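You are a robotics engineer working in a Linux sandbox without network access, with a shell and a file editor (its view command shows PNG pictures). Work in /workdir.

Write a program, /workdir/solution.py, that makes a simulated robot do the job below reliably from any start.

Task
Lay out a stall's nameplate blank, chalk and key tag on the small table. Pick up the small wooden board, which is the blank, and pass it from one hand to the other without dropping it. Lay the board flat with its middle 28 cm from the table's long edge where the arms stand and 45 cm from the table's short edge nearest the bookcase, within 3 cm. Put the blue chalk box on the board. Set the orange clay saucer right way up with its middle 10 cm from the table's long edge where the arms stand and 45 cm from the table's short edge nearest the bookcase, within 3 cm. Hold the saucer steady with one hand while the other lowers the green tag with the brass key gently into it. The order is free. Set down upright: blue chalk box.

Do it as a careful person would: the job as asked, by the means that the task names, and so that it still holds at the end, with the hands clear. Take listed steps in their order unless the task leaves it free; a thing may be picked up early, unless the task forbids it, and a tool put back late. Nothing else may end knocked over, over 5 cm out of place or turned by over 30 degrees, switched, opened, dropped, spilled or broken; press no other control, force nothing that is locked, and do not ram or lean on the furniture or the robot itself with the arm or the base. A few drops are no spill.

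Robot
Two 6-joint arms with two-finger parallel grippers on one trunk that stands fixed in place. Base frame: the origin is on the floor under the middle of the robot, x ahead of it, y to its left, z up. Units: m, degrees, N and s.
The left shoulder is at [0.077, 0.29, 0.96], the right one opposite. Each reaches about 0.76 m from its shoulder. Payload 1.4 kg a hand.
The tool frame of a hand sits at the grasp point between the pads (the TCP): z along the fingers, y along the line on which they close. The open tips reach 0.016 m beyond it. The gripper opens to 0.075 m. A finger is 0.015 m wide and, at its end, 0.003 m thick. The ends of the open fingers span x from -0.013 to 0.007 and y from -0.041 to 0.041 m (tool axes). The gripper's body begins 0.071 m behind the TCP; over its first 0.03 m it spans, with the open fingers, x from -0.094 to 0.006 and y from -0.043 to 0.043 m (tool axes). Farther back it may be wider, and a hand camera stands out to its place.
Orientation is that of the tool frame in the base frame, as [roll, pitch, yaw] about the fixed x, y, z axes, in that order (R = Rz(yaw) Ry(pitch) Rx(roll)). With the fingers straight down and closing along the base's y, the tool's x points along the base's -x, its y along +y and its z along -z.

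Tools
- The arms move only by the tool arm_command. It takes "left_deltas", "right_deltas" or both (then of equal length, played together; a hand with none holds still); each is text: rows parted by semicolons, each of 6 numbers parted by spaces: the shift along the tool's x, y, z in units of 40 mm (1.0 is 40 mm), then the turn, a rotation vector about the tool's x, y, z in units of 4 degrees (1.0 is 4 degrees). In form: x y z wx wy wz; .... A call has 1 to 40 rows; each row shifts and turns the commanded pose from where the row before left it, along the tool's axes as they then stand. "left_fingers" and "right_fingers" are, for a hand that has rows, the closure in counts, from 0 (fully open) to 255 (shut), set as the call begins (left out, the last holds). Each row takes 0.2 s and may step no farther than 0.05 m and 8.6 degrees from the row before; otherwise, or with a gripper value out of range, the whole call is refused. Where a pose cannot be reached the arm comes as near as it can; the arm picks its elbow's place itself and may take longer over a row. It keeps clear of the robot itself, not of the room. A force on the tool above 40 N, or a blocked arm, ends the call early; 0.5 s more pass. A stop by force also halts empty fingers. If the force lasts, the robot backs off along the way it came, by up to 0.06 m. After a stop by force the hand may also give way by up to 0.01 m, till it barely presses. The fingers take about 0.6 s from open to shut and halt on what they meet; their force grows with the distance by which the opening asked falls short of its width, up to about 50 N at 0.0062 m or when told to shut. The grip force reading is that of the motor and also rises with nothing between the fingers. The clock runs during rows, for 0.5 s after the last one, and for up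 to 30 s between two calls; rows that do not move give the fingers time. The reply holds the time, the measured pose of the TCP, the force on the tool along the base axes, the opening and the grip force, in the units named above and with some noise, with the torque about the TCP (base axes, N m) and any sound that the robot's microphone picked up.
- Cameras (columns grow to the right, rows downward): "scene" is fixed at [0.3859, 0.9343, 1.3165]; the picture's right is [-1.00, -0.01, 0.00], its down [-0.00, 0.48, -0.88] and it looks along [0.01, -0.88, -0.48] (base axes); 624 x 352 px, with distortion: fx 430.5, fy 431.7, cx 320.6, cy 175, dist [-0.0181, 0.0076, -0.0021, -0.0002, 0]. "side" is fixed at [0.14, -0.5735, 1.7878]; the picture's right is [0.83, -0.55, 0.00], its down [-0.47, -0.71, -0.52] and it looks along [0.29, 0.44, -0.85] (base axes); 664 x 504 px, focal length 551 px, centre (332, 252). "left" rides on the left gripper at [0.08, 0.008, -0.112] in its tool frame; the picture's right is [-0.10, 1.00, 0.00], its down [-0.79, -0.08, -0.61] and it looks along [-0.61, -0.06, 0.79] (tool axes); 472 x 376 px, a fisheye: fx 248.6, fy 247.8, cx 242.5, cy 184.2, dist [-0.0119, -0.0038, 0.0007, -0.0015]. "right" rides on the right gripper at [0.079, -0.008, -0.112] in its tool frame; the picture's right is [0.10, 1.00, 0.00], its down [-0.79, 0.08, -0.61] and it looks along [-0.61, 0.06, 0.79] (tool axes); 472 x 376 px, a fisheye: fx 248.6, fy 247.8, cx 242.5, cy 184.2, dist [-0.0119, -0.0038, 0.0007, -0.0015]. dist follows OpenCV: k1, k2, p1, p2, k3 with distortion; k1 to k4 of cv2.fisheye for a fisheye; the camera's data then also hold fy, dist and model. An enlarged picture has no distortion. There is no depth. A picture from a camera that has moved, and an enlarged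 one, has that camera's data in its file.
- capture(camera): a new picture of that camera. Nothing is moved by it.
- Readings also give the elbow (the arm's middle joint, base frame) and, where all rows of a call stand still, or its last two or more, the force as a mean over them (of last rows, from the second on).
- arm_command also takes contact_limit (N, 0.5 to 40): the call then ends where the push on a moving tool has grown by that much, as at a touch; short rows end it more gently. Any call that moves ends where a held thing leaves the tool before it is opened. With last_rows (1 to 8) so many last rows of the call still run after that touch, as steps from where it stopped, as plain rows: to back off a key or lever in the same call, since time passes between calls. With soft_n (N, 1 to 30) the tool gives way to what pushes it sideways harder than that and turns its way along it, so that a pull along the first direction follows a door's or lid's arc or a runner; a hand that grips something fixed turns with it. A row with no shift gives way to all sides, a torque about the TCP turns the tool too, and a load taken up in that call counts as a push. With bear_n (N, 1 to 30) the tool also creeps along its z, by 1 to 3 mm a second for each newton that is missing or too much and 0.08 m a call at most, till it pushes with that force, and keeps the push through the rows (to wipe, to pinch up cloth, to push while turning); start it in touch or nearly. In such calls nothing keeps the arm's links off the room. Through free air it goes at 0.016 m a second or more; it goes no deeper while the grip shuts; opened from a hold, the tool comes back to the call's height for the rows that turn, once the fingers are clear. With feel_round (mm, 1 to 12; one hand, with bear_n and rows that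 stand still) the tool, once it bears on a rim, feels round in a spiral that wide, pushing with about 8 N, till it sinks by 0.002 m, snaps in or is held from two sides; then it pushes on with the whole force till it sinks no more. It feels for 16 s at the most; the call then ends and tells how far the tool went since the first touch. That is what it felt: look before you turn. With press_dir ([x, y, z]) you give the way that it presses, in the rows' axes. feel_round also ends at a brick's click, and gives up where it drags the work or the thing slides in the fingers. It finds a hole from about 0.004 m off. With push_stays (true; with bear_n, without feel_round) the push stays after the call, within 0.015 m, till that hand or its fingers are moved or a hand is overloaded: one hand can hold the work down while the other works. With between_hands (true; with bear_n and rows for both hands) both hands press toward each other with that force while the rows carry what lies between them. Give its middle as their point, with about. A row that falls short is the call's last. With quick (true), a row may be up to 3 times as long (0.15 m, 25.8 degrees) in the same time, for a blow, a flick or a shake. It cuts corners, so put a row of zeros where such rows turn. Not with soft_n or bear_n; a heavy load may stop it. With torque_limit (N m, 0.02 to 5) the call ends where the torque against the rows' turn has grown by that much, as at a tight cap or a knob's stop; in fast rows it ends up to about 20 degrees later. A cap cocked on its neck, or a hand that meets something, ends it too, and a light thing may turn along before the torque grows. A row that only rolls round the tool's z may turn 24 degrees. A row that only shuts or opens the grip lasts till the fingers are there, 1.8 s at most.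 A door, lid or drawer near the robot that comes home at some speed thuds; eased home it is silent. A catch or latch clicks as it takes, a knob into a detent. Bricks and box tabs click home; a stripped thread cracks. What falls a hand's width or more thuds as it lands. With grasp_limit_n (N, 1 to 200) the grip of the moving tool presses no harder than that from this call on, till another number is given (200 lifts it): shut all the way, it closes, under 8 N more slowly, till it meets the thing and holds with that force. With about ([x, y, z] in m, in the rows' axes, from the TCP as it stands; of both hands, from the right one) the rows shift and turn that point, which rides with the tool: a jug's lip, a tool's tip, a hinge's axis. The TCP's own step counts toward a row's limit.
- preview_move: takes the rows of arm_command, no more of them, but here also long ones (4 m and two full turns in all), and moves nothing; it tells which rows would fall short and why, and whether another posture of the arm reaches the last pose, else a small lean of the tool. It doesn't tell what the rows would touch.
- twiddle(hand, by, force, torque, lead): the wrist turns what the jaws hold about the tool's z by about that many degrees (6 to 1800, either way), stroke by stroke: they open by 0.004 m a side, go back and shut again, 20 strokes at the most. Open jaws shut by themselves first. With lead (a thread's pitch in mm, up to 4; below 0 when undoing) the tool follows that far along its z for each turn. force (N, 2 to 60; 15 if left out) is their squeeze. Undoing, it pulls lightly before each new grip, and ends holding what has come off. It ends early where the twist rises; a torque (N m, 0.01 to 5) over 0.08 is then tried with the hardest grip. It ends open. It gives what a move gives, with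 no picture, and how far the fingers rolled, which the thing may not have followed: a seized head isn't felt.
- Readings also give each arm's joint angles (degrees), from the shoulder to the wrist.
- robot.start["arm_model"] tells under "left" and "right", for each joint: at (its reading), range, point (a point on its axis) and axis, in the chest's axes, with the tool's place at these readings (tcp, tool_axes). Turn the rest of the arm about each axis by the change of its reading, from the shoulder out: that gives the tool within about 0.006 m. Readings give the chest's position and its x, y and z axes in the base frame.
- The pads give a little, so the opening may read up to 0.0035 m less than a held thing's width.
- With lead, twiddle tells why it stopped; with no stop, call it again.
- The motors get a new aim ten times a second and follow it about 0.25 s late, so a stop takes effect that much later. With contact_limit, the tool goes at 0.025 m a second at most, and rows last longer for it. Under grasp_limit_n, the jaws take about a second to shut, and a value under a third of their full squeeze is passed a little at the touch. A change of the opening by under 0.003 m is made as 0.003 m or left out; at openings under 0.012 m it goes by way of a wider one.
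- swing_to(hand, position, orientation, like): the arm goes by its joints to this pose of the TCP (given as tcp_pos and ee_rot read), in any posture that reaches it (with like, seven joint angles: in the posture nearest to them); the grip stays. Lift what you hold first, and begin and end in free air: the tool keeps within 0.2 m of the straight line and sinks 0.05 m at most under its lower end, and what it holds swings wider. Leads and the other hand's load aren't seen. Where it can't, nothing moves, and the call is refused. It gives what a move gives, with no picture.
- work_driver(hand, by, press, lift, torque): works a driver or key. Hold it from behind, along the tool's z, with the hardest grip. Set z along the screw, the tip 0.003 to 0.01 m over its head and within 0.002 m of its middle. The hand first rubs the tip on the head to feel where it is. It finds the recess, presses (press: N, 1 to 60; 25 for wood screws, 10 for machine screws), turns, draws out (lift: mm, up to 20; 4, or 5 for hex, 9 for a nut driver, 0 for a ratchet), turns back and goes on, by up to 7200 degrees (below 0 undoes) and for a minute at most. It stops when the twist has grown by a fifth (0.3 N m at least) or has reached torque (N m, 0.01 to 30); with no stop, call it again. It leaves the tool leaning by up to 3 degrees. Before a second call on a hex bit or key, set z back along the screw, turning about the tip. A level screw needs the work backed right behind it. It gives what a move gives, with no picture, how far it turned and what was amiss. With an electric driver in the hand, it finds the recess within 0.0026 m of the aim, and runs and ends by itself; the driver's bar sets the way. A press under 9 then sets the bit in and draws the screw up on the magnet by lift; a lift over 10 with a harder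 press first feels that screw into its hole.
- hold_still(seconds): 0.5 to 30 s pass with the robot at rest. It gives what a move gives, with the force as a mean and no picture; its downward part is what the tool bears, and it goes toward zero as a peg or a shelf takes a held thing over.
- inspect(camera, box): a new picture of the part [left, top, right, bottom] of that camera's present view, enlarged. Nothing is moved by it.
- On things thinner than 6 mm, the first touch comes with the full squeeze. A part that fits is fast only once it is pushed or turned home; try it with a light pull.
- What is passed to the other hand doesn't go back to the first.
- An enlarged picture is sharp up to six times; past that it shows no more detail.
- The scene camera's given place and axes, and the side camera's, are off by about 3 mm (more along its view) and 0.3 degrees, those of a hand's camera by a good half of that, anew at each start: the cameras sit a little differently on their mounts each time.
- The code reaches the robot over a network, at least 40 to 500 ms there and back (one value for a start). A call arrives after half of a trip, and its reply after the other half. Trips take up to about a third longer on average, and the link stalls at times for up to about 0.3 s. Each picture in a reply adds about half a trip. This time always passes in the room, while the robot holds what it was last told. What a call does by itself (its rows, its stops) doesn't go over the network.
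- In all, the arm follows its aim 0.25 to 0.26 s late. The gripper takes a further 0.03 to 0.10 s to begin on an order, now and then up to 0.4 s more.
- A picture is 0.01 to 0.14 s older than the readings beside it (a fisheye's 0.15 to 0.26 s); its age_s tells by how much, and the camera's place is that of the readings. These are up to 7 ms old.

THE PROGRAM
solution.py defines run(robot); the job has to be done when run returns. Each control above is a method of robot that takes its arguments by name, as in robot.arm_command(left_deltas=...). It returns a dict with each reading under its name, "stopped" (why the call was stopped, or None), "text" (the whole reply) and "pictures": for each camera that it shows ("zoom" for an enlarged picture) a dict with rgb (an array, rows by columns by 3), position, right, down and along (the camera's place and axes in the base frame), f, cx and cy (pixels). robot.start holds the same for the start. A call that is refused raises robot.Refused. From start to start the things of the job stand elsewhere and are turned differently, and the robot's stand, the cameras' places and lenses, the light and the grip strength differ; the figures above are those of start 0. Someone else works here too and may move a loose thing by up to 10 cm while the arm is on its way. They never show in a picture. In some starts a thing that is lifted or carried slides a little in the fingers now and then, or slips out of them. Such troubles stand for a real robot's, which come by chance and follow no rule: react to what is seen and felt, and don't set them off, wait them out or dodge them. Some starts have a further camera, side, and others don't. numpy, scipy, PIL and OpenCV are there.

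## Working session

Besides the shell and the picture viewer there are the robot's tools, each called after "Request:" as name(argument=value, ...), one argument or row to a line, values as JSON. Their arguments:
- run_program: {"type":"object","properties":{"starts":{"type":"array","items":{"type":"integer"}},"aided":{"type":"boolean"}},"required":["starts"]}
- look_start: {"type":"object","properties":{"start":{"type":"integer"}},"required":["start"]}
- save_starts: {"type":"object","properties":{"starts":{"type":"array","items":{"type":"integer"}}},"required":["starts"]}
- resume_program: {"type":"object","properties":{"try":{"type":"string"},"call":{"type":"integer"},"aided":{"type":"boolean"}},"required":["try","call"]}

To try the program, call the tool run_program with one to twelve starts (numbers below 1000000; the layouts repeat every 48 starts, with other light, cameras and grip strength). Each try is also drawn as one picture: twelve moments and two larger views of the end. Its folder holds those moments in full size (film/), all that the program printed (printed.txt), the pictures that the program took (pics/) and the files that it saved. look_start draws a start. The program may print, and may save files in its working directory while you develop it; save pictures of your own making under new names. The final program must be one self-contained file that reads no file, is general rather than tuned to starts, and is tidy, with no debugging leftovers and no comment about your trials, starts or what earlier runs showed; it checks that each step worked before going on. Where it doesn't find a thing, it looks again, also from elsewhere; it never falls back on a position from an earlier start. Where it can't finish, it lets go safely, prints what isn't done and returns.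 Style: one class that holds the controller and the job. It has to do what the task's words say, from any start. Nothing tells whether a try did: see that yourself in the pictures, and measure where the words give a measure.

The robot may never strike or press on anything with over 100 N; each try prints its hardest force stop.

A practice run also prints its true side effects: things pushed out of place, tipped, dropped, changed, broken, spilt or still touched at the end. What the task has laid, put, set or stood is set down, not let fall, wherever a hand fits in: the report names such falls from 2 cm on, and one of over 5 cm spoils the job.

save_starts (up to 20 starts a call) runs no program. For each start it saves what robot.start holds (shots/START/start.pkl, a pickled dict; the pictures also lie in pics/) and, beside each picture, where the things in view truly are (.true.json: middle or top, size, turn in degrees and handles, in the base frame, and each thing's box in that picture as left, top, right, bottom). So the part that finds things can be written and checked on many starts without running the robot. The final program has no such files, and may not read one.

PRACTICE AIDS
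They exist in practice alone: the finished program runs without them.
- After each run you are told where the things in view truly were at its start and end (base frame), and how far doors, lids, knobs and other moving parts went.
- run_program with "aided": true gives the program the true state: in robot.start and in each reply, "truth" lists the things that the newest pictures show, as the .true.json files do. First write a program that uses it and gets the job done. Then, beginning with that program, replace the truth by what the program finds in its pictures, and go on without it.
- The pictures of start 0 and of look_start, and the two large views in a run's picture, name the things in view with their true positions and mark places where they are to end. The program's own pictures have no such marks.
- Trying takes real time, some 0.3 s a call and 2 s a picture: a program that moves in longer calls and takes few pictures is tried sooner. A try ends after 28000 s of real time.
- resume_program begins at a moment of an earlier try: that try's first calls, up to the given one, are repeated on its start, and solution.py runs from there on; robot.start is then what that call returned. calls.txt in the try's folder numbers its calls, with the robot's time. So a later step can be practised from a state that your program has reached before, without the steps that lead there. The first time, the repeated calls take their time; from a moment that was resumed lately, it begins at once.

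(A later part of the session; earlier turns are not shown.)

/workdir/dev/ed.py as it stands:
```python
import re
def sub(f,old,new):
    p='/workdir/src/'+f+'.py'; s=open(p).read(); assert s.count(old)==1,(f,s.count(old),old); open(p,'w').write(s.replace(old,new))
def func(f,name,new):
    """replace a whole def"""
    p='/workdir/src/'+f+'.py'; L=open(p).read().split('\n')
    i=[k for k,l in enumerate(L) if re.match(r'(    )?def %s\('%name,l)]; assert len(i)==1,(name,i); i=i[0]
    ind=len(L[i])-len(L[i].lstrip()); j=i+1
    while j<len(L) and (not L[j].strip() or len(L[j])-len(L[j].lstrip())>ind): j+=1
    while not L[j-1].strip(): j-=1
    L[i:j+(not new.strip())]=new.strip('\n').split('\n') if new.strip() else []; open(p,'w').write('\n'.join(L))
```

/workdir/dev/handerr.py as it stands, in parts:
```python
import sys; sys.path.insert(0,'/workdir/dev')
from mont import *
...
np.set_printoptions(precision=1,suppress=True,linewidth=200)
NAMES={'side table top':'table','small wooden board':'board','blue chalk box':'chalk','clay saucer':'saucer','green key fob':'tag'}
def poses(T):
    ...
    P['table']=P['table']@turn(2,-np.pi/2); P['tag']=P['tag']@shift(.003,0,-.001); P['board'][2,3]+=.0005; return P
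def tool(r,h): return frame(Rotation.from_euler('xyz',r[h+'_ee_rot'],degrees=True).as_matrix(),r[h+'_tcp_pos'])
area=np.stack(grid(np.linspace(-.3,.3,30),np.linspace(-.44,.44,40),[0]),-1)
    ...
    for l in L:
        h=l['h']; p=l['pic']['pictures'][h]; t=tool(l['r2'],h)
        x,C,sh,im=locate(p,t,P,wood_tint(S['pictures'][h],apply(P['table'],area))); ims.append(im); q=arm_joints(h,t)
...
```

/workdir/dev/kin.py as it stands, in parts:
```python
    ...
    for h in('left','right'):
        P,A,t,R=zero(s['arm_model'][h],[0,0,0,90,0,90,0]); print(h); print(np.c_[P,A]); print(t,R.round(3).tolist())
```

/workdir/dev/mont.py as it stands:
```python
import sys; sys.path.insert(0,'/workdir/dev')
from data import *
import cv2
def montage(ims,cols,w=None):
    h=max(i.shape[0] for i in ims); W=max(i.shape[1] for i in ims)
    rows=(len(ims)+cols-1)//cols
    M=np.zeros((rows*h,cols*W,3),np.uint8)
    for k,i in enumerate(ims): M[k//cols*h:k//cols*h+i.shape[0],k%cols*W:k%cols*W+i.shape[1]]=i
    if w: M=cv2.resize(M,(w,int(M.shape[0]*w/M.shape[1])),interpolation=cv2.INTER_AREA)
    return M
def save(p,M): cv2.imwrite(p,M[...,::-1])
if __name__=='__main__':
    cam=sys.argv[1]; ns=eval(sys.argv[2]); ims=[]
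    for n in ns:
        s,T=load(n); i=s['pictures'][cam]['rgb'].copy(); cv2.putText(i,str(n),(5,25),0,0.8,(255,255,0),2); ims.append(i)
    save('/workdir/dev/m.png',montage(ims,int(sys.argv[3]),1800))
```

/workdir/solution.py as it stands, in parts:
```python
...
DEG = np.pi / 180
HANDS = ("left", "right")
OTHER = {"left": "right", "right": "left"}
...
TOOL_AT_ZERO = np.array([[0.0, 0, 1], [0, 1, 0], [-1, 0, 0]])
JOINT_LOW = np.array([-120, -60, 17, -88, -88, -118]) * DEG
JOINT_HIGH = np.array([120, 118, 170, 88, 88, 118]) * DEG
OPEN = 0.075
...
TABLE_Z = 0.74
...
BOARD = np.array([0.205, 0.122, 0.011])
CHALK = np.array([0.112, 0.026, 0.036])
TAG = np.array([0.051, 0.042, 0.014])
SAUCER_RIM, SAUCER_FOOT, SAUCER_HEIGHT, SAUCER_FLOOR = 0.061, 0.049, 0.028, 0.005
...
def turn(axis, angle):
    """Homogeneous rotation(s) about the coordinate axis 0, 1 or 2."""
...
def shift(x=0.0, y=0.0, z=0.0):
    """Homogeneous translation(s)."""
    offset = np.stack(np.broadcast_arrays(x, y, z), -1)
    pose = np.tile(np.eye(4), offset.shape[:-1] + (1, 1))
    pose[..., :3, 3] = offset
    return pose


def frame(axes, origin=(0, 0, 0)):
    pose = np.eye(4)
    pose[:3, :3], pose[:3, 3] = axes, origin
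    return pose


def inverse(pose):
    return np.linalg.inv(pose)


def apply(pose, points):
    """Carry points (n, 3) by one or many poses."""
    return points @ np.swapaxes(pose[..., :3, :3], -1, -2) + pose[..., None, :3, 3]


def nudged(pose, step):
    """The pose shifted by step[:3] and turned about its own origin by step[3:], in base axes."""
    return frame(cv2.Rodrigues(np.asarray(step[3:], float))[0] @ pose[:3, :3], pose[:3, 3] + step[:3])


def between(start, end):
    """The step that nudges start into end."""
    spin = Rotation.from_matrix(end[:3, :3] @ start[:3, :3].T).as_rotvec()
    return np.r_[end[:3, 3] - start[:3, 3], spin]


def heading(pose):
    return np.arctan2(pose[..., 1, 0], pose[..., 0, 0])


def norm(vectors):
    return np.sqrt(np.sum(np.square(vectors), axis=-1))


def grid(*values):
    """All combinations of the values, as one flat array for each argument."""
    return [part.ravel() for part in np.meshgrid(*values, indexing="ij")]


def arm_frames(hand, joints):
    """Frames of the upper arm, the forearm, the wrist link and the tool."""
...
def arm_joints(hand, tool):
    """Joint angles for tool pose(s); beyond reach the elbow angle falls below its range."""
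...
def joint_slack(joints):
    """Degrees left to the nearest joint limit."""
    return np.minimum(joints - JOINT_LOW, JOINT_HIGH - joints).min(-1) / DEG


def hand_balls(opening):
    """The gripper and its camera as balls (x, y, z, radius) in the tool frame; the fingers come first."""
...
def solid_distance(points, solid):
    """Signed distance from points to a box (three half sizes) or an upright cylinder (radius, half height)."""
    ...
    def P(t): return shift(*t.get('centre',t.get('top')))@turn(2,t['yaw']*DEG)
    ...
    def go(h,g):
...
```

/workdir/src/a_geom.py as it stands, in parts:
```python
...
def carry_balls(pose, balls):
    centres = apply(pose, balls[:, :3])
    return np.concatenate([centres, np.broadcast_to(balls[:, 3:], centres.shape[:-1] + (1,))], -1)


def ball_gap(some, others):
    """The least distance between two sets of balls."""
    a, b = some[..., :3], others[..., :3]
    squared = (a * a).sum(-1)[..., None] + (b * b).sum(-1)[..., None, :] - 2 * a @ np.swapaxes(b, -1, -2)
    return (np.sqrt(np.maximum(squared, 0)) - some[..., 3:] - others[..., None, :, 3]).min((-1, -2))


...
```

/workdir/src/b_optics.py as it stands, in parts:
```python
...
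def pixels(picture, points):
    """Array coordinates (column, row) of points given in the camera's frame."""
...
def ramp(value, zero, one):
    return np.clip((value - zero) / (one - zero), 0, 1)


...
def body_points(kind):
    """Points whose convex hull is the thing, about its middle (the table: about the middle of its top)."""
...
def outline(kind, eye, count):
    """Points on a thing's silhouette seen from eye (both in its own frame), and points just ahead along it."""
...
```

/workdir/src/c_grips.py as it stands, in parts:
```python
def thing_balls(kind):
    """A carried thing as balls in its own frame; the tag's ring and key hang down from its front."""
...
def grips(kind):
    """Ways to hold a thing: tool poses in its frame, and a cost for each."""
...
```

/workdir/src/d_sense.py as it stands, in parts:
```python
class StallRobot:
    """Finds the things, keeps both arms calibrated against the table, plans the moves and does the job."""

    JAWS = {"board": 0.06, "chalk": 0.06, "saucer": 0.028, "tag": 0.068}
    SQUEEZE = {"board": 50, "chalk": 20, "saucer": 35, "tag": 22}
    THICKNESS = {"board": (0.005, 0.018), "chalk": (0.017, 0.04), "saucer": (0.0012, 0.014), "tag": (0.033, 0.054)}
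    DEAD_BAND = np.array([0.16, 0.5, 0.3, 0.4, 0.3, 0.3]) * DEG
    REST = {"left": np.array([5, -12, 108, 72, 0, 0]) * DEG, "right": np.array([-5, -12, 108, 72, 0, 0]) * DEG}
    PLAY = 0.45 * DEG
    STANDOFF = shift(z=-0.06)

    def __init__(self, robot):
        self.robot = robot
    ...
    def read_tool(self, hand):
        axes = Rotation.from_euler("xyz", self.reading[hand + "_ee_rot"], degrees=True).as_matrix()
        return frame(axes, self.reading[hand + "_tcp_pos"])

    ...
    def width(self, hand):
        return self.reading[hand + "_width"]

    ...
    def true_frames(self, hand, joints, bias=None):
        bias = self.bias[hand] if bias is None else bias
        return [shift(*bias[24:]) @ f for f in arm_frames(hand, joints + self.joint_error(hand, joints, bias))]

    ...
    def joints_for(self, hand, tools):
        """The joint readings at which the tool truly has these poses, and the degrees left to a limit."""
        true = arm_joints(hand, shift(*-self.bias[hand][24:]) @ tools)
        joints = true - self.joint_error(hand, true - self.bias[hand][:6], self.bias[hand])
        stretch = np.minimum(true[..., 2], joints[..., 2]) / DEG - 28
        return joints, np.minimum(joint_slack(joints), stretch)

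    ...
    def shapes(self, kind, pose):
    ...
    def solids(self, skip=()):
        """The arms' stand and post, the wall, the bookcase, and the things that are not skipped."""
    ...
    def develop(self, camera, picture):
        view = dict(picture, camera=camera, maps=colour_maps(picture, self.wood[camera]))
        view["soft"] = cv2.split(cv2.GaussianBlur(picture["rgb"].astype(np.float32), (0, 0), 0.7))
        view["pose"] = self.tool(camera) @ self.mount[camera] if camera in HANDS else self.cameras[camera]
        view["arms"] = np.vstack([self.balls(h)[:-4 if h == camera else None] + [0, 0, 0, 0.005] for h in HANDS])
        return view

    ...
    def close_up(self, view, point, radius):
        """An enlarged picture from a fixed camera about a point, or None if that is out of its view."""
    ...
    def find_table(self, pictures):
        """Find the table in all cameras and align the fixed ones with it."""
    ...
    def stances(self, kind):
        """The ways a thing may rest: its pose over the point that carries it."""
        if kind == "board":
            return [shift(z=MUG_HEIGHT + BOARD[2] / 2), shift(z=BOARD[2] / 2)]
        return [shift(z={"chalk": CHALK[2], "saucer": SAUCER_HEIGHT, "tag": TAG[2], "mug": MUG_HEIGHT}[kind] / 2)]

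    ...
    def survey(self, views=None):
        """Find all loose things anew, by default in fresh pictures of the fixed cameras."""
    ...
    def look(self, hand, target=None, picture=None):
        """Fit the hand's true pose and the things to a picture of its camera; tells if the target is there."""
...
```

```bash
cd /workdir; cat > src/e_move.py <<'E'
    # ---- Judging poses ----

    def clearance(self, hand, joints, opening, load=None, skip=(), other=None):
        """Room around an arm and its load (kind, pose in the tool). Fingers and load may come down to the table."""
        balls = self.balls(hand, joints, opening)
        height = balls[..., 2] - balls[..., 3] - TABLE_Z
        gap = np.minimum(np.delete(height, np.s_[14:36], -1).min(-1) * 1.5 + 0.004, height.min(-1) * 10 + 0.05)
        gap = np.minimum(gap, ball_gap(balls[..., 14:, :], balls[..., :9, :]) + 0.01)
        if load:
            balls = np.concatenate([balls, carry_balls(self.true_frames(hand, joints)[3] @ load[1],
                                                       thing_balls(load[0]))], -2)
            skip = tuple(skip) + (load[0],)
        gap = np.minimum(gap, ball_gap(balls, self.balls(OTHER[hand]) if other is None else other) - 0.008)
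        for solid in self.solids(skip):
            gap = np.minimum(gap, (solid_distance(balls[..., 5:, :3], solid) - balls[..., 5:, 3]).min(-1))
        return gap

    def reach_cost(self, hand, tools):
        slack = self.joints_for(hand, tools)[1]
        return np.where(slack > 2, 1.5 * ramp(slack, 18, 2) ** 2, np.inf)

    def cost(self, hand, tools, opening, load=None, skip=(), other=None, start=0.0):
        """Add to start how awkward tool poses are: infinite if out of reach or in collision."""
        cost = start + self.reach_cost(hand, tools)
        fit = np.isfinite(cost)
        if fit.any():
            load = load and (load[0], np.broadcast_to(load[1], tools.shape)[fit])
            gap = self.clearance(hand, self.joints_for(hand, tools[fit])[0], opening, load, skip, other)
            cost[fit] += np.where(gap > 0.002, 1.5 * ramp(gap, 0.03, 0.002) ** 2, np.inf)
        return cost

    # ---- Moving ----

    def send(self, hand, aims, **options):
        """Command the arm through the joint aims, a row each; tells whether it ran to the end."""
        for first in range(0, len(aims), 40):
            part = aims[first:first + 40]
            poses = arm_frames(hand, np.vstack([self.aim[hand], part]))[3]
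            steps = inverse(poses[:-1]) @ poses[1:]
            rows = np.c_[steps[:, :3, 3] / 0.04, Rotation.from_matrix(steps[:, :3, :3]).as_rotvec() / (4 * DEG)]
            options[hand + "_deltas"] = "; ".join(" ".join(f"{value:.5f}" for value in row) for row in rows)
            self.reading = self.robot.arm_command(**options)
            self.aim[hand] = part[-1]
            if self.reading["stopped"]:
                self.aim[hand], self.lean[hand], self.trim[hand] = self.joints(hand), np.zeros(6), np.zeros(6)
                return False
        return True

    def follow(self, hand, path, speed):
        """Run along joint waypoints with a soft start and end, leading each joint by its friction."""
        path = np.vstack([self.aim[hand] - self.DEAD_BAND * self.lean[hand] - self.trim[hand], path])
        tools = arm_frames(hand, path)[3]
        spin = Rotation.from_matrix((inverse(tools[:-1]) @ tools[1:])[:, :3, :3]).magnitude()
        spin = np.maximum(spin, np.abs(np.diff(path, axis=0)).max(1)) / (np.clip(40 * speed, 2.5, 6.5) * DEG)
        length = np.r_[0, np.cumsum(np.maximum(norm(np.diff(tools[:, :3, 3], axis=0)) / (0.2 * speed), spin) + 1e-9)]
        count = np.arange(int(length[-1]) + 3) + 0.5
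        pace = np.cumsum(np.minimum(np.minimum(count, count[::-1]) / 2, 1))
        aims, last = [], path[0]
        for at in pace / pace[-1] * length[-1]:
            joints = np.array([np.interp(at, length, column) for column in path.T])
            self.lean[hand] = np.clip(self.lean[hand] + np.clip((joints - last) / (0.2 * DEG), -1, 1), -1, 1)
            aims.append(joints + self.DEAD_BAND * self.lean[hand] + self.trim[hand])
            last = joints
        arrived = self.send(hand, np.array(aims))
        self.check_holds()
        if not arrived:
            raise RuntimeError(f"the {hand} arm was stopped: {self.reading['stopped']}")

    def settle(self, hand, pose, tolerance=0.0015):
        """Work off what the soft joints have left of a move."""
        target = np.clip(self.joints_for(hand, pose)[0], JOINT_LOW, JOINT_HIGH)
        for _ in range(3):
            miss = between(self.read_tool(hand), arm_frames(hand, target)[3])
            if norm(miss[:3]) < tolerance and norm(miss[3:]) < 1.2 * DEG:
                break
            error = np.clip(target - self.joints(hand), -1.5 * DEG, 1.5 * DEG)
            lean = np.where(np.abs(error) > 0.1 * DEG, np.sign(error), self.lean[hand])
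            step = 0.9 * error + 0.6 * self.DEAD_BAND * (lean - self.lean[hand])
            self.trim[hand] = np.clip(self.aim[hand] + step - target - self.DEAD_BAND * lean, -3 * DEG, 3 * DEG)
            self.lean[hand] = lean
            self.send(hand, self.aim[hand] + np.outer([0.5, 1], step))
            self.check_holds()

    def slide(self, hand, pose, speed=0.06):
        """Move the tool straight to a pose nearby."""
        start = self.tool(hand)
        line = np.array([nudged(start, between(start, pose) * part) for part in np.linspace(0.125, 1, 8)])
        joints = self.joints_for(hand, line)[0]
        if joint_slack(joints).min() < -6:
            raise RuntimeError(f"a short move is out of the {hand} arm's reach")
        self.follow(hand, np.clip(joints, JOINT_LOW, JOINT_HIGH), speed)

    def route(self, hand, goal):
        """A clear joint path to the goal: direct, or by way of raised or random postures."""
        start, load = self.joints(hand), self.held.get(hand)

        def raised(joints, rise):
            lifted = arm_joints(hand, shift(z=rise) @ arm_frames(hand, joints)[3])
            return np.clip(lifted, JOINT_LOW + [0, 0, 0.15, 0.03, 0, 0], JOINT_HIGH - [0, 0, 0, 0.03, 0, 0])

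        def room(path):
            gap = self.clearance(hand, path, self.width(hand), load)
            tools = self.true_frames(hand, path)[3]
            low = carry_balls(tools @ load[1], thing_balls(load[0])) if load else carry_balls(tools, hand_balls(OPEN))
            return np.minimum(gap, (low[..., 2] - low[..., 3]).min(-1) - TABLE_Z + 0.005), tools

        ends, (first, final) = room(np.array([start, goal]))
        rises = (0, 0.04, 0.09, 0.16)
        vias = [(raised(start, a), raised(goal, b)) for a, b in itertools.product(rises, rises)]
        for _ in range(260):
            parts, up = np.sort(self.random.uniform(-0.3, 1.3, (2, 6)).clip(0, 1), 0), self.random.uniform(0, 0.22, 2)
            scatter = self.random.normal(0, self.random.uniform(0, 0.3), (2, 6))
            vias.append([raised(start + (goal - start) * p + s, rise) for p, s, rise in zip(parts, scatter, up)])
        best = (np.inf, None, np.inf)
        for tried, via in enumerate(vias):
            if tried in (1, 16, 70) and best[2] < 0.002:
                break
            stops = [start, *via, goal]
            path = np.vstack([np.linspace(a, b, int(np.abs(b - a) @ [30, 30, 22, 14, 12, 8] / 1.5) + 2)
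                              for a, b in zip(stops, stops[1:])])
            path[1:-1] = ndimage.uniform_filter1d(path, 3, axis=0)[1:-1]
            gap, tools = room(path)
            need = np.minimum(0.03, np.minimum(*[end - 0.002 + 0.2 * norm(tools[:, :3, 3] - pose[:3, 3])
                                                 for end, pose in zip(ends, (first, final))]))
            lack = max(np.max(need - gap), 0)
            effort = np.abs(np.diff(path, axis=0)).max(1).sum() + 4 * norm(np.diff(tools[:, :3, 3], axis=0)).sum()
            if effort + 400 * lack < best[0]:
                best = (effort + 400 * lack, path, lack)
        if best[2] > 0.018:
            raise RuntimeError(f"no clear way for the {hand} arm")
        return best[1]

    def travel(self, hand, goal):
        """Go through free air to a tool pose or to joint angles."""
        if goal.shape == (4, 4):
            goal = self.joints_for(hand, goal)[0]
        if joint_slack(goal) < -6:
            raise RuntimeError(f"a pose is out of the {hand} arm's reach")
        if np.abs(goal - self.joints(hand)).max() > 1.5 * DEG:
            self.trim[hand] = self.trim[hand] * 0.6
            self.follow(hand, self.route(hand, np.clip(goal, JOINT_LOW, JOINT_HIGH))[1:], 0.12 if hand in self.held else 0.19)

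    def rest(self, *hands):
        for hand in hands:
            self.travel(hand, self.REST[hand])

    def jaws(self, hand, opening, rows=2, **options):
        options[hand + "_fingers"] = int(round(255 * (1 - min(opening, OPEN) / OPEN)))
        self.send(hand, np.tile(self.aim[hand], (rows, 1)), **options)

    def grips_something(self, hand, kind):
        least, most = self.THICKNESS[kind]
        return least < self.width(hand) < most

    def check_holds(self):
        for hand, (kind, _) in list(self.held.items()):
            if not self.grips_something(hand, kind):
                del self.held[hand], self.things[kind]
                raise RuntimeError(f"the {kind} slipped out of the {hand} hand")

    def close_on(self, hand, kind, grip, force):
        """Bring the fingers round a thing, guided by the hand's camera, and close them on it."""
        planned = self.pose(kind)
        self.jaws(hand, self.JAWS[kind], rows=1)
        self.travel(hand, planned @ grip @ self.STANDOFF)
        for standoff in (self.STANDOFF, shift(z=-0.036), np.eye(4)):
            if standoff is not self.STANDOFF:
                self.slide(hand, self.pose(kind) @ grip @ standoff)
                self.settle(hand, self.pose(kind) @ grip @ standoff, 0.003)
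            seen = self.look(hand, kind)
            change = between(planned, self.pose(kind))
            if not seen or norm(change[:3]) > 0.025 or norm(change[3:]) > 20 * DEG:
                raise RuntimeError(f"the {kind} is not where it was")
        self.settle(hand, self.pose(kind) @ grip)
        self.jaws(hand, 0, rows=6, grasp_limit_n=force)
        if not self.grips_something(hand, kind):
            raise RuntimeError(f"the {hand} hand did not get hold of the {kind}")

    def pick_up(self, hand, kind, grip):
        self.close_on(hand, kind, grip, self.SQUEEZE[kind])
        self.held[hand] = (kind, inverse(grip))
        self.slide(hand, shift(z=self.HOVER[kind]) @ self.tool(hand))
        self.look(hand, kind)

    def let_go(self, hand, opening):
        """Open the fingers and draw them back along their length."""
        if hand in self.held:
            kind = self.held[hand][0]
            self.things[kind] = self.pose(kind)
            del self.held[hand]
        self.jaws(hand, opening, rows=3)
        self.trim[hand] = np.zeros(6)
        self.slide(hand, self.tool(hand) @ self.STANDOFF)

    def set_down(self, hand, target):
        """Carry the held thing over a target pose, lower it till it stands, and let go."""
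        kind = self.held[hand][0]
        self.travel(hand, shift(z=self.HOVER[kind]) @ target @ inverse(self.held[hand][1]))
        self.look(hand, kind)
        tool = target @ inverse(self.held[hand][1])
        self.slide(hand, shift(z=0.01) @ tool)
        self.settle(hand, shift(z=0.01) @ tool, 0.002)
        self.slide(hand, shift(z=-0.004) @ tool, 0.02)
        self.let_go(hand, self.width(hand) + 0.022)

E
cat > src/f_job.py <<'E'
    # ---- Planning ----

    def room_at(self, kind, poses, skip=()):
        """Distance from a thing at each of the poses to the other things."""
        balls = carry_balls(poses, thing_balls(kind))
        return np.min([(solid_distance(balls[..., :3], solid) - balls[..., 3]).min(-1)
                       for solid in self.solids((kind, *skip))], 0)

    def take_cost(self, hand, kind, tools, skip=(), other=None, start=0.0):
        """Cost of approaching, gripping and lifting with the tool at these poses."""
        cost = start + self.reach_cost(hand, shift(z=self.HOVER[kind]) @ tools) / 3
        cost = self.cost(hand, tools @ self.STANDOFF, self.JAWS[kind], None, (kind, *skip), other, 2 * cost) / 2
        return self.cost(hand, tools, self.JAWS[kind], None, (kind, *skip), other, cost)

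    def plan_carry(self, kind, targets, penalty=0.0, hands=HANDS, skip=(), other=None):
        """The cheapest (cost, hand, source pose, grip, target) that brings a thing to one of the targets."""
        best = (np.inf,)
        holder = self.holder(kind)
        sources = self.pose(kind) @ turn(2, np.arange(24 if kind == "saucer" else 1) * 15 * DEG)
        ways, start = (inverse(self.held[holder][1])[None], np.zeros(1)) if holder else grips(kind)
        for hand in [holder] if holder else hands:
            partner = self.balls(OTHER[hand], self.REST[OTHER[hand]]) if other is None else other
            take = start[None] if holder else self.take_cost(hand, kind, sources[:, None] @ ways, skip, partner, start)
            cost = self.take_cost(hand, kind, targets[:, None] @ ways, skip, partner,
                                  take.min(0) + np.reshape(penalty, (-1, 1)))
            target, way = np.unravel_index(cost.argmin(), cost.shape)
            if cost.min() < best[0]:
                best = (cost.min(), hand, sources[take[:, way].argmin()], ways[way], targets[target])
        return best

    def laying(self, flat, grip):
        """Tool poses that lay the board: far edge on the table, near edge on the lowered finger, finger drawn out."""
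        way = np.arctan2(grip[1, 2], grip[0, 2])
        edge = int(round(way / (np.pi / 2)))
        hinge = turn(2, edge * np.pi / 2) @ shift(BOARD[edge % 2] / 2, 0, -BOARD[2] / 2)
        local = inverse(hinge) @ grip
        touch = hinge @ turn(1, np.arcsin(0.05 / max(0.071 - local[0, 3], 0.12))) @ local
        tip = (grip @ shift(-0.003, 0, 0.013))[:3, 3]
        up = np.sign(grip[2, 1])
        under = shift(tip[0], tip[1], 0.001 - BOARD[2] / 2) @ turn(2, way)
        ramped = (turn(1, 26 * DEG) @ frame(TOOL_AT_ZERO) @ turn(2, up * np.pi / 2)
                  @ shift(0.003, up * (self.LAYING_JAWS / 2 + 0.003), -0.016))
        return flat @ touch, flat @ under @ ramped, flat @ under @ shift(-0.045, 0, 0.003) @ ramped

    def laying_costs(self, hand, ways, skip):
        """The board's possible poses at its goal, and the cost of laying it so from each grip."""
        yaws = np.arange(24) * 15 * DEG
        flats = self.goal("board") @ turn(2, yaws)
        balls = carry_balls(flats, thing_balls("board"))
        beside = (solid_distance(balls[..., :3], self.shapes("saucer", self.goal("saucer"))[0]) - balls[..., 3]).min(-1)
        room = self.room_at("board", flats, skip)
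        cost = np.where(room > 0.004, 3 * ramp(room, 0.025, 0.004) ** 2 + 1.5 * ramp(beside, 0.05, 0.0) ** 2, np.inf)
        cost = cost + 0.6 * np.abs(np.sin(2 * yaws)) ** 0.5
        touch, under, out = np.moveaxis([self.laying(flats, grip) for grip in ways], 1, 0)
        partner = self.balls(OTHER[hand], self.REST[OTHER[hand]])
        cost = 2 * cost + self.reach_cost(hand, shift(z=0.04) @ touch) / 2 + self.reach_cost(hand, out) / 2
        for tools, opening in ((touch, BOARD[2]), (under, self.LAYING_JAWS), (out, self.LAYING_JAWS)):
            cost = self.cost(hand, tools, opening, None, ("board", *skip), partner, cost)
        return flats, cost / 2

    def plan_pass(self, skip=()):
        """The cheapest (cost, giver, giver's grip, board's pose at the pass, receiver's grip)."""
        ways, awkward = grips("board")
        x, y, z, yaw = grid([0.38, 0.44, 0.5, 0.56], np.arange(-3, 4) * 0.06, [0.9, 0.96], np.arange(18) * 20 * DEG)
        meetings = shift(x, y, z) @ turn(2, yaw)
        detour = 2 * norm(meetings[:, :3, 3] - self.goal("board")[:3, 3])
        holder, best = self.holder("board"), (np.inf,)
        for giver in [holder] if holder else HANDS:
            taker = OTHER[giver]
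            if holder:
                firsts, first_cost = inverse(self.held[holder][1])[None], np.zeros(1)
            else:
                firsts = ways
                first_cost = self.take_cost(giver, "board", self.pose("board") @ ways, skip,
                                            self.balls(taker, self.REST[taker]), awkward)
            if first_cost.min() > best[0] or np.isinf(first_cost.min()):
                continue
            second_cost = awkward + self.laying_costs(taker, ways, skip)[1].min(1)
            ones, twos = np.argsort(first_cost)[:14], np.argsort(second_cost)[:60]
            give = first_cost[ones, None] + self.reach_cost(giver, meetings @ firsts[ones, None]) + detour
            tools = meetings @ ways[twos, None]
            take = second_cost[twos, None] + self.reach_cost(taker, tools) + self.reach_cost(taker, tools @ self.STANDOFF)
            apart = ball_gap(carry_balls(firsts[ones, None], hand_balls(OPEN)), carry_balls(ways[twos], hand_balls(OPEN)))
            total = give[:, None] + take + np.where(apart > 0.03, 2 * ramp(apart, 0.06, 0.03), np.inf)[..., None]
            for pair in np.argsort(total.min(-1), axis=None)[:40]:
                i, j = np.unravel_index(pair, apart.shape)
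                if total[i, j].min() >= best[0]:
                    break
                spots = np.argsort(total[i, j])[:6]
                first, second = meetings[spots] @ firsts[ones[i]], meetings[spots] @ ways[twos[j]]
                giving, taking = self.joints_for(giver, first)[0], self.joints_for(taker, second)[0]
                gap = np.minimum(self.clearance(giver, giving, OPEN, None, ("board",), self.balls(taker, taking, OPEN)),
                                 self.clearance(taker, taking, OPEN, None, ("board",), self.balls(giver, giving, OPEN)))
                cost = total[i, j, spots] + np.where(gap > 0.01, 2 * ramp(gap, 0.035, 0.01), np.inf)
                if cost.min() < best[0]:
                    best = (cost.min(), giver, firsts[ones[i]], meetings[spots[cost.argmin()]], ways[twos[j]])
        return best

    def plan_tag(self, skip=()):
        """The cheapest (cost, hand, tag's grip, tag's target, saucer's pose, steadying grip)."""
        turned = self.pose("saucer") @ turn(2, np.arange(24) * 15 * DEG)
        targets = turned @ shift(-0.016, 0, SAUCER_FLOOR + (TAG[2] - SAUCER_HEIGHT) / 2)
        ways, awkward = grips("saucer")
        best = (np.inf,)
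        for hand in [self.holder("tag")] if self.holder("tag") else HANDS:
            helper = OTHER[hand]
            alone = self.plan_carry("tag", targets, hands=[hand], skip=("saucer", *skip))[0]
            tools = turned[:, None] @ ways
            steady = self.take_cost(helper, "saucer", tools, skip, self.balls(hand, self.REST[hand]), awkward)
            for index in np.argsort(steady, axis=None)[:40]:
                i, j = np.unravel_index(index, steady.shape)
                if steady[i, j] + alone >= best[0] - 0.3:
                    break
                arm = self.balls(helper, self.joints_for(helper, tools[i, j])[0], 0.005)
                plan = self.plan_carry("tag", targets, steady[i, j], [hand], ("saucer", *skip), arm)
                if plan[0] < best[0]:
                    best = (plan[0], hand, plan[3], plan[4], turned[i], ways[j])
        return best

    # ---- The job ----

    def carry(self, kind, plan):
        """Carry out a plan of plan_carry."""
        if np.isinf(plan[0]):
            raise RuntimeError(f"found no way to move the {kind}")
        _, hand, source, grip, target = plan
        self.rest(OTHER[hand])
        if not self.holder(kind):
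            self.things[kind] = source
            self.pick_up(hand, kind, grip)
        self.set_down(hand, target)

    def parking(self, kind):
        """A plan that takes a thing to a free spot away from the goals and from the board."""
        x, y, yaw = grid(np.arange(-0.23, 0.2, 0.05), np.arange(-0.37, 0.38, 0.053), np.arange(8) * np.pi / 4)
        spots = self.things["table"] @ shift(x, y) @ turn(2, yaw) @ self.stances(kind)[0]
        busy = [self.goal("board"), self.goal("saucer"), self.things.get("board", self.goal("board"))]
        away = np.min([norm(spots[:, :2, 3] - pose[:2, 3]) for pose in busy], 0)
        room = self.room_at(kind, spots)
        return self.plan_carry(kind, spots, np.where((room > 0.03) & (away > 0.19),
                                                     6 * ramp(away, 0.32, 0.19) + 2 * ramp(room, 0.08, 0.03), np.inf))

    def unhindered(self, planner, loose):
        """The planner's best plan, after putting aside a loose thing if that makes it much safer."""
        plan = planner(())
        loose = [kind for kind in loose if kind in self.things and not self.held]
        if plan[0] < 6 or not loose or plan[0] < planner(tuple(loose))[0] + 4:
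            return plan
        near = min(loose, key=lambda kind: (planner((kind,))[0], norm(between(self.goal("board"), self.pose(kind))[:2])))
        self.carry(near, self.parking(near))
        return None

    def pass_board(self):
        """Take the board off its stand and pass it to the other hand."""
        if not self.holder("board"):
            plan = self.unhindered(self.plan_pass, ("chalk", "saucer", "tag"))
            if plan is None:
                return
            if np.isinf(plan[0]):
                raise RuntimeError("found no way to take and pass the board")
            self.rest(OTHER[plan[1]])
            self.pick_up(plan[1], "board", plan[2])
        plan = self.plan_pass()
        if np.isinf(plan[0]):
            raise RuntimeError("found no way to pass the board")
        _, giver, first, meeting, second = plan
        taker = OTHER[giver]
        self.travel(giver, meeting @ first)
        self.look(giver, "board")
        self.close_on(taker, "board", second, self.SQUEEZE["board"])
        self.held = {taker: ("board", inverse(second))}
        self.receiver = taker
        self.let_go(giver, self.JAWS["board"])
        self.rest(giver)

    def lay_board(self):
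        hand = self.holder("board")
        self.look(hand, "board")
        flats, cost = self.laying_costs(hand, inverse(self.held[hand][1])[None], ())
        if np.isinf(cost.min()):
            raise RuntimeError("found no way to lay the board down")
        flat = flats[cost.argmin()]
        self.travel(hand, shift(z=0.04) @ self.laying(flat, inverse(self.held[hand][1]))[0])
        self.look(hand, "board")
        touch, under, out = self.laying(flat, inverse(self.held[hand][1]))
        self.slide(hand, shift(z=0.008) @ touch)
        self.settle(hand, shift(z=0.008) @ touch, 0.002)
        self.slide(hand, shift(z=-0.002) @ touch, 0.02)
        del self.held[hand]
        self.things["board"] = flat
        self.jaws(hand, self.LAYING_JAWS)
        self.trim[hand] = np.zeros(6)
        self.slide(hand, under, 0.03)
        self.slide(hand, out, 0.04)
        self.slide(hand, shift(z=0.04) @ out)

    def plan_chalk(self, skip):
        x, y, yaw = grid([-0.03, 0, 0.03], [-0.02, 0, 0.02], np.arange(24) * 15 * DEG)
        local = shift(x, y, (BOARD[2] + CHALK[2]) / 2) @ turn(2, yaw)
        margin = (BOARD[:2] / 2 - np.abs(apply(local, body_points("chalk"))[..., :2])).min((1, 2))
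        penalty = np.where(margin > 0, 1.5 * ramp(margin, 0.035, 0) ** 2 + 8 * np.hypot(x, y), np.inf)
        return self.plan_carry("chalk", self.pose("board") @ local, penalty, skip=("board", *skip))

    def plan_saucer(self, skip):
        targets = self.goal("saucer") @ turn(2, np.arange(24) * 15 * DEG)
        return self.plan_carry("saucer", targets, np.where(self.room_at("saucer", targets, skip) > 0.002, 0, np.inf),
                               skip=skip)

    def place_chalk(self):
        plan = self.unhindered(self.plan_chalk, ("tag", "saucer"))
        if plan:
            self.carry("chalk", plan)

    def place_saucer(self):
        plan = self.unhindered(self.plan_saucer, ("tag", "chalk"))
        if plan:
            self.carry("saucer", plan)

    def place_tag(self):
        """One hand pinches the saucer's rim while the other lays the key, then the tag, into it."""
        plan = self.plan_tag()
        if np.isinf(plan[0]):
            raise RuntimeError("found no way to bring the tag into the saucer")
        _, hand, grip, target, self.things["saucer"], steady = plan
        helper = OTHER[hand]
        in_saucer = inverse(self.things["saucer"]) @ target
        self.rest(hand)
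        self.close_on(helper, "saucer", steady, 12)
        self.pick_up(hand, "tag", grip)
        self.travel(hand, target @ shift(0.004, 0, self.HOVER["tag"]) @ inverse(self.held[hand][1]))
        self.look(hand, "tag")
        self.look(hand, "saucer", self.latest)
        target, grip = self.things["saucer"] @ in_saucer, inverse(self.held[hand][1])
        self.slide(hand, target @ shift(0.014, 0, 0.056) @ grip, 0.04)
        self.slide(hand, target @ shift(0.0, 0, 0.028) @ grip, 0.03)
        self.settle(hand, target @ shift(0.0, 0, 0.028) @ grip, 0.002)
        self.slide(hand, target @ shift(z=-0.002) @ grip, 0.02)
        self.let_go(hand, self.width(hand) + 0.014)
        self.tag_lowered = True
        self.rest(hand)
        self.let_go(helper, self.JAWS["saucer"])

    def undone(self):
        """The parts of the job that the latest pictures do not show as done, each with the step that does it."""
        def offset(kind, origin):
            if origin is None or kind not in self.things or self.holder(kind):
                return np.full(3, np.inf)
            return np.abs((inverse(origin) @ self.things[kind])[:3, 3])

        checks = [
            (self.receiver is not None, "the board is not passed from hand to hand", self.pass_board),
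            (norm(offset("board", self.goal("board"))) < 0.02, "the board is not in its place", self.lay_board),
            ((offset("chalk", self.things.get("board")) < [0.07, 0.04, 0.03]).all(),
             "the chalk box does not stand on the board", self.place_chalk),
            (norm(offset("saucer", self.goal("saucer"))) < 0.02, "the saucer is not in its place", self.place_saucer),
            (self.tag_lowered and norm(offset("tag", self.things.get("saucer"))) < 0.04,
             "the tag is not in the saucer", self.place_tag),
        ]
        return [(words, step) for done, words, step in checks if not done]

    def recover(self):
        """After a setback: free the empty hands and bring them out of the way."""
        for hand in sorted(HANDS, key=lambda hand: -self.tool(hand)[2, 3]):
            if hand not in self.held:
                if np.abs(self.joints(hand) - self.REST[hand]).max() > 5 * DEG:
                    self.let_go(hand, max(self.width(hand), 0.028))
                self.rest(hand)

    def work(self):
        pictures = self.robot.start["pictures"]
        if not self.find_table(pictures):
            print("Not done: the table was not found.")
            return
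        views = [self.develop(camera, pictures[camera]) for camera in self.fixed]
        for hand in HANDS:
            self.look(hand, picture=pictures[hand])
            views.append(self.latest)
        self.survey(views)
        for _ in range(10):
            if not self.undone():
                break
            try:
                self.undone()[0][1]()
                self.rest(*[hand for hand in HANDS if hand not in self.held])
            except RuntimeError as setback:
                print("Setback:", setback)
                self.recover()
            self.survey()
        for words, _ in self.undone():
            print("Not done:", words)


def run(robot):
    StallRobot(robot).work()
E
cd dev; python3 - <<'E'
from ed import *
sub('d_sense','''    SQUEEZE =''','''    LAYING_JAWS = 0.04
    HOVER = {"board": 0.035, "chalk": 0.04, "saucer": 0.035, "tag": 0.095}
    SQUEEZE =''')
E
cat > debug.py <<'E'


# ===== development only =====
import time as _time, pickle as _pickle, signal as _signal, os as _os, threading as _th
np.set_printoptions(precision=1,suppress=True,linewidth=220)
_U=np.r_[[1000]*3,[1/DEG]*3]
_N={'side table top':'table','small wooden board':'board','blue chalk box':'chalk','clay saucer':'saucer','green key fob':'tag','mug':'mug'}
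class _Stop(BaseException): pass
class _Tap:
    def __init__(s,r): s.r=r; s.start=r.start; s.Refused=r.Refused; s.n=0; s.log=[]; s.t=0; s.truth={}; s.t0=_time.time(); s.note(r.start)
    def note(s,o):
        for t in o.get('truth') or []:
            if t['name'] in _N: s.truth[_N[t['name']]]=t
    def __getattr__(s,k):
        def f(**a):
            s.n+=1
            try: o=getattr(s.r,k)(**a)
            except s.Refused as e: print('REFUSED',k,e); raise
            s.t=o.get('time',s.t); s.note(o); s.log.append((k,a,o))
            x={q:v for q,v in o.items() if v and q not in('text','time','pictures','truth') and not q.startswith(('left_','right_','chest','left joints','right joints'))}
            if x: print('   #%d'%s.n,x)
            return o
        return f
def _p(T): return '%s yaw %.0f tilt %.0f'%((T[:3,3]*1000).round().astype(int),heading(T)/DEG,np.arccos(np.clip(T[2,2],-1,1))/DEG)
def _wrap(name,after):
    f=getattr(StallRobot,name)
    def g(s,*a,**k):
        if _time.time()-s.robot.t0>_LIMIT: raise _Stop()
        t=_time.time()
        if after is None: print('[#%d %.0fs]'%(s.robot.n,s.robot.t),name,*[x for x in a if isinstance(x,str)],flush=True)
        o=f(s,*a,**k)
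        if after: after(s,o,_time.time()-t,*a,**k)
        return o
    setattr(StallRobot,name,g)
def _tr(s,k):
    t=s.robot.truth.get(k)
    return ' TRUE %s yaw %s tilt %s'%(t.get('centre',t.get('top')),t.get('yaw'),t.get('tilt')) if t else ''
def _look(s,o,dt,hand,target=None,*a,**k):
    print('   #%d look'%s.robot.n,hand,target,o,'err',between(s.read_tool(hand),s.tool(hand))*_U,'w %.1f'%(s.width(hand)*1000),(_p(s.pose(target))+_tr(s,target)) if target in s.things else '')
    if hasattr(s,'latest') and 'rgb' in s.latest: _save(s,s.latest)
def _save(s,v):
    im=(255*(v['rgb']/255.)**.7).astype(np.uint8)
    for k in s.things:
        L=inverse(v['pose'])@s.pose(k)
        for a in (pixels(v,apply(L,outline(k,inverse(L)[:3,3],400 if k=='table' else 90)[0]))+.5).astype(int):
            if 0<=a[0]<im.shape[1] and 0<=a[1]<im.shape[0]: im[a[1],a[0]]=(0,255,255)
    cv2.putText(im,'#%d %s'%(s.robot.n,v['camera']),(5,im.shape[0]-8),0,.6,(255,255,0),2)
    cv2.imwrite('ov_%03d_%s.jpg'%(s.robot.n,v['camera']),im[...,::-1],[1,92])
def _survey(s,o,dt,*a,**k):
    print('   #%d survey %.0fs'%(s.robot.n,dt),'; '.join(k+' '+_p(s.pose(k)) for k in s.things))
def _plan(s,o,dt,*a,**k): print('   plan %.2f %s skip %s (%.1fs)'%(o[0],o[1] if len(o)>1 else '',a,dt))
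def _settle(s,o,dt,hand,pose,*a,**k):
    e=between(pose,s.tool(hand))*_U
    if norm(e[:3])>3: print('   #%d settle left over'%s.robot.n,e,s.reading.get(hand+'_force'))
def _jaws(s,o,dt,hand,opening,*a,**k):
    if opening==0: print('   #%d shut'%s.robot.n,hand,s.width(hand),s.reading.get(hand+'_finger_force'),s.reading.get(hand+'_force'),(s.joints(hand)/DEG).round())
_LIMIT=1500
for _n in('pass_board','lay_board','place_chalk','place_saucer','place_tag','close_on','set_down','let_go','parking','recover','push_board','right_chalk','look_around','board_to_edge'):
    if hasattr(StallRobot,_n): _wrap(_n,None)
for _n in('plan_pass','plan_chalk','plan_saucer','plan_tag'): _wrap(_n,_plan)
_wrap('look',_look); _wrap('survey',_survey); _wrap('settle',_settle); _wrap('jaws',_jaws); _wrap('send',lambda *a,**k:0); _wrap('clearance',lambda *a,**k:0)
def run(robot):
    dog=_th.Timer(_LIMIT+120,lambda:_os._exit(3)); dog.daemon=True; dog.start()
    tap=_Tap(robot)
    if _NOSIDE: tap.start=dict(tap.start,pictures={c:p for c,p in tap.start['pictures'].items() if c!='side'})
    try: _main(tap)
    except _Stop: print('WATCHDOG')
    finally:
        dog.cancel(); print('real time %.0f cpu %.0f'%(_time.time()-tap.t0,_time.process_time())); _pickle.dump((tap.start,tap.log),open('log.pkl','wb'))
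def _main(tap):
    s=StallRobot(tap); s.work()
    v=s.develop(s.fixed[-1],tap.start['pictures'][s.fixed[-1]]); v=s.close_up(v,(s.things['table']@shift(-.13))[:3,3],.16)
    if v: cv2.imwrite('end.jpg',(255*(v['rgb'][...,::-1]/255.)**.7).astype(np.uint8))
_NOSIDE=False
E
cat > ../build.sh <<'E'
#!/bin/bash
cd /workdir; cat src/*.py > solution.py
for f in "$@"; do cat dev/$f.py >> solution.py; done
python3 -m py_compile solution.py
E
chmod +x ../build.sh; ../build.sh debug
cat > mock.py <<'E'
"""kinematic dry run: perfect arms, vision replaced by the believed state"""
import sys,time,signal,io,contextlib,os; sys.path[:0]=['/workdir','/workdir/dev']
from handerr import load,poses
import solution as S; from solution import *
os.chdir('/tmp')
class M:
    class Refused(Exception): pass
    def __init__(s,n):
        s.start,T=load(n); s.P=poses(T); s.r={k:v for k,v in s.start.items() if k not in('pictures','arm_model')}
        s.T={h:frame(Rotation.from_euler('xyz',s.r[h+'_ee_rot'],degrees=True).as_matrix(),s.r[h+'_tcp_pos']) for h in HANDS}
    def hold_still(s,**a): return s.r
    def arm_command(s,**a):
        s.r=dict(s.r)
        for h in HANDS:
            if h+'_deltas' not in a: continue
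            for row in a[h+'_deltas'].split(';'):
                v=np.array(row.split(),float); assert norm(v[:3])<=1.25 and norm(v[3:])<=2.15,v
                s.T[h]=s.T[h]@nudged(np.eye(4),np.r_[v[:3]*.04,v[3:]*4*DEG]); s.r['time']+=.2
            s.r[h+'_tcp_pos']=s.T[h][:3,3]; s.r[h+'_ee_rot']=Rotation.from_matrix(s.T[h][:3,:3]).as_euler('xyz',degrees=True); s.r['time']+=.7
            if h+'_fingers' in a:
                w=OPEN*(1-a[h+'_fingers']/255)
                if w==0:
                    b=s.bot; k=min(('board','chalk','saucer','tag'),key=lambda k:solid_distance((s.T[h]@shift(z=.012))[:3,3],b.shapes(k,b.pose(k))[0])); w=dict(board=.01,chalk=.025,saucer=.004,tag=.04)[k]
                s.r[h+'_width']=w
        return s.r
def ft(s,p):
    m=s.robot.r; m.bot=s; s.things=dict(m.P); s.things['mug']=shift(z=-.053)@m.P['board']; s.handle_ways=heading(m.P['table'])-np.pi/2+np.arange(-3,4)*15*DEG
    if len(sys.argv)>3: exec(sys.argv[3])
    return True
def lk(s,*a,**k): s.latest={}; return True
StallRobot.find_table=ft; StallRobot.look=lk; StallRobot.survey=StallRobot.develop=StallRobot.look_around=StallRobot.carve_handle=lambda *a,**k:None; StallRobot.key_side=lambda *a:1
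def boom(*a): raise TimeoutError
signal.signal(signal.SIGALRM,boom)
for n in eval(sys.argv[1]):
    t=time.time(); signal.alarm(200); o=io.StringIO(); tap=S._Tap(M(n))
    try:
        with contextlib.redirect_stdout(o): StallRobot(tap).work()
    except Exception: import traceback; o.write('Crash '+traceback.format_exc()[-700:].replace('\n','|'))
    L=o.getvalue().split('\n')
    if sys.argv[2]=='v': print(o.getvalue())
    print(n,'calls',tap.n,'%.0fs cpu %.0f'%(tap.t,time.time()-t),' '.join(l.split()[1]+l.split()[2][0] if l.startswith('   plan') else 'PARK-'+l.split()[-1] for l in L if l.startswith('   plan') or 'parking' in l)[:150],sorted({l for l in L if l.startswith(('Setback','Not done','Crash'))}) or '',flush=True)
E
export OMP_NUM_THREADS=1 OPENBLAS_NUM_THREADS=1; timeout 250 python3 mock.py "[0]" v
```

```text
[#0 0s] pass_board
   plan 2.46 left skip ((),) (0.4s)
Crash ^^^^^^^^^^^^^^^^^^^^^^^^^^^^^^^|  File "/workdir/solution.py", line 812, in follow|    arrived = self.send(hand, np.array(aims))|  File "/workdir/solution.py", line 1278, in g|    o=f(s,*a,**k)|  File "/workdir/solution.py", line 790, in send|    self.reading = self.robot.arm_command(**options)|                   ~~~~~~~~~~~~~~~~~~~~~~^^^^^^^^^^^|  File "/workdir/solution.py", line 1267, in f|    x={q:v for q,v in o.items() if v and q not in('text','time','pictures','truth') and not q.startswith(('left_','right_','chest','left joints','right joints'))}|                                   ^|ValueError: The truth value of an array with more than one element is ambiguous. Use a.any() or a.all()|
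0 calls 1 2s cpu 0 2.46l ['Crash ^^^^^^^^^^^^^^^^^^^^^^^^^^^^^^^|  File "/workdir/solution.py", line 812, in follow|    arrived = self.send(hand, np.array(aims))|  File "/workdir/solution.py", line 1278, in g|    o=f(s,*a,**k)|  File "/workdir/solution.py", line 790, in send|    self.reading = self.robot.arm_command(**options)|                   ~~~~~~~~~~~~~~~~~~~~~~^^^^^^^^^^^|  File "/workdir/solution.py", line 1267, in f|    x={q:v for q,v in o.items() if v and q not in(\'text\',\'time\',\'pictures\',\'truth\') and not q.startswith((\'left_\',\'right_\',\'chest\',\'left joints\',\'right joints\'))}|                                   ^|ValueError: The truth value of an array with more than one element is ambiguous. Use a.any() or a.all()|']
```

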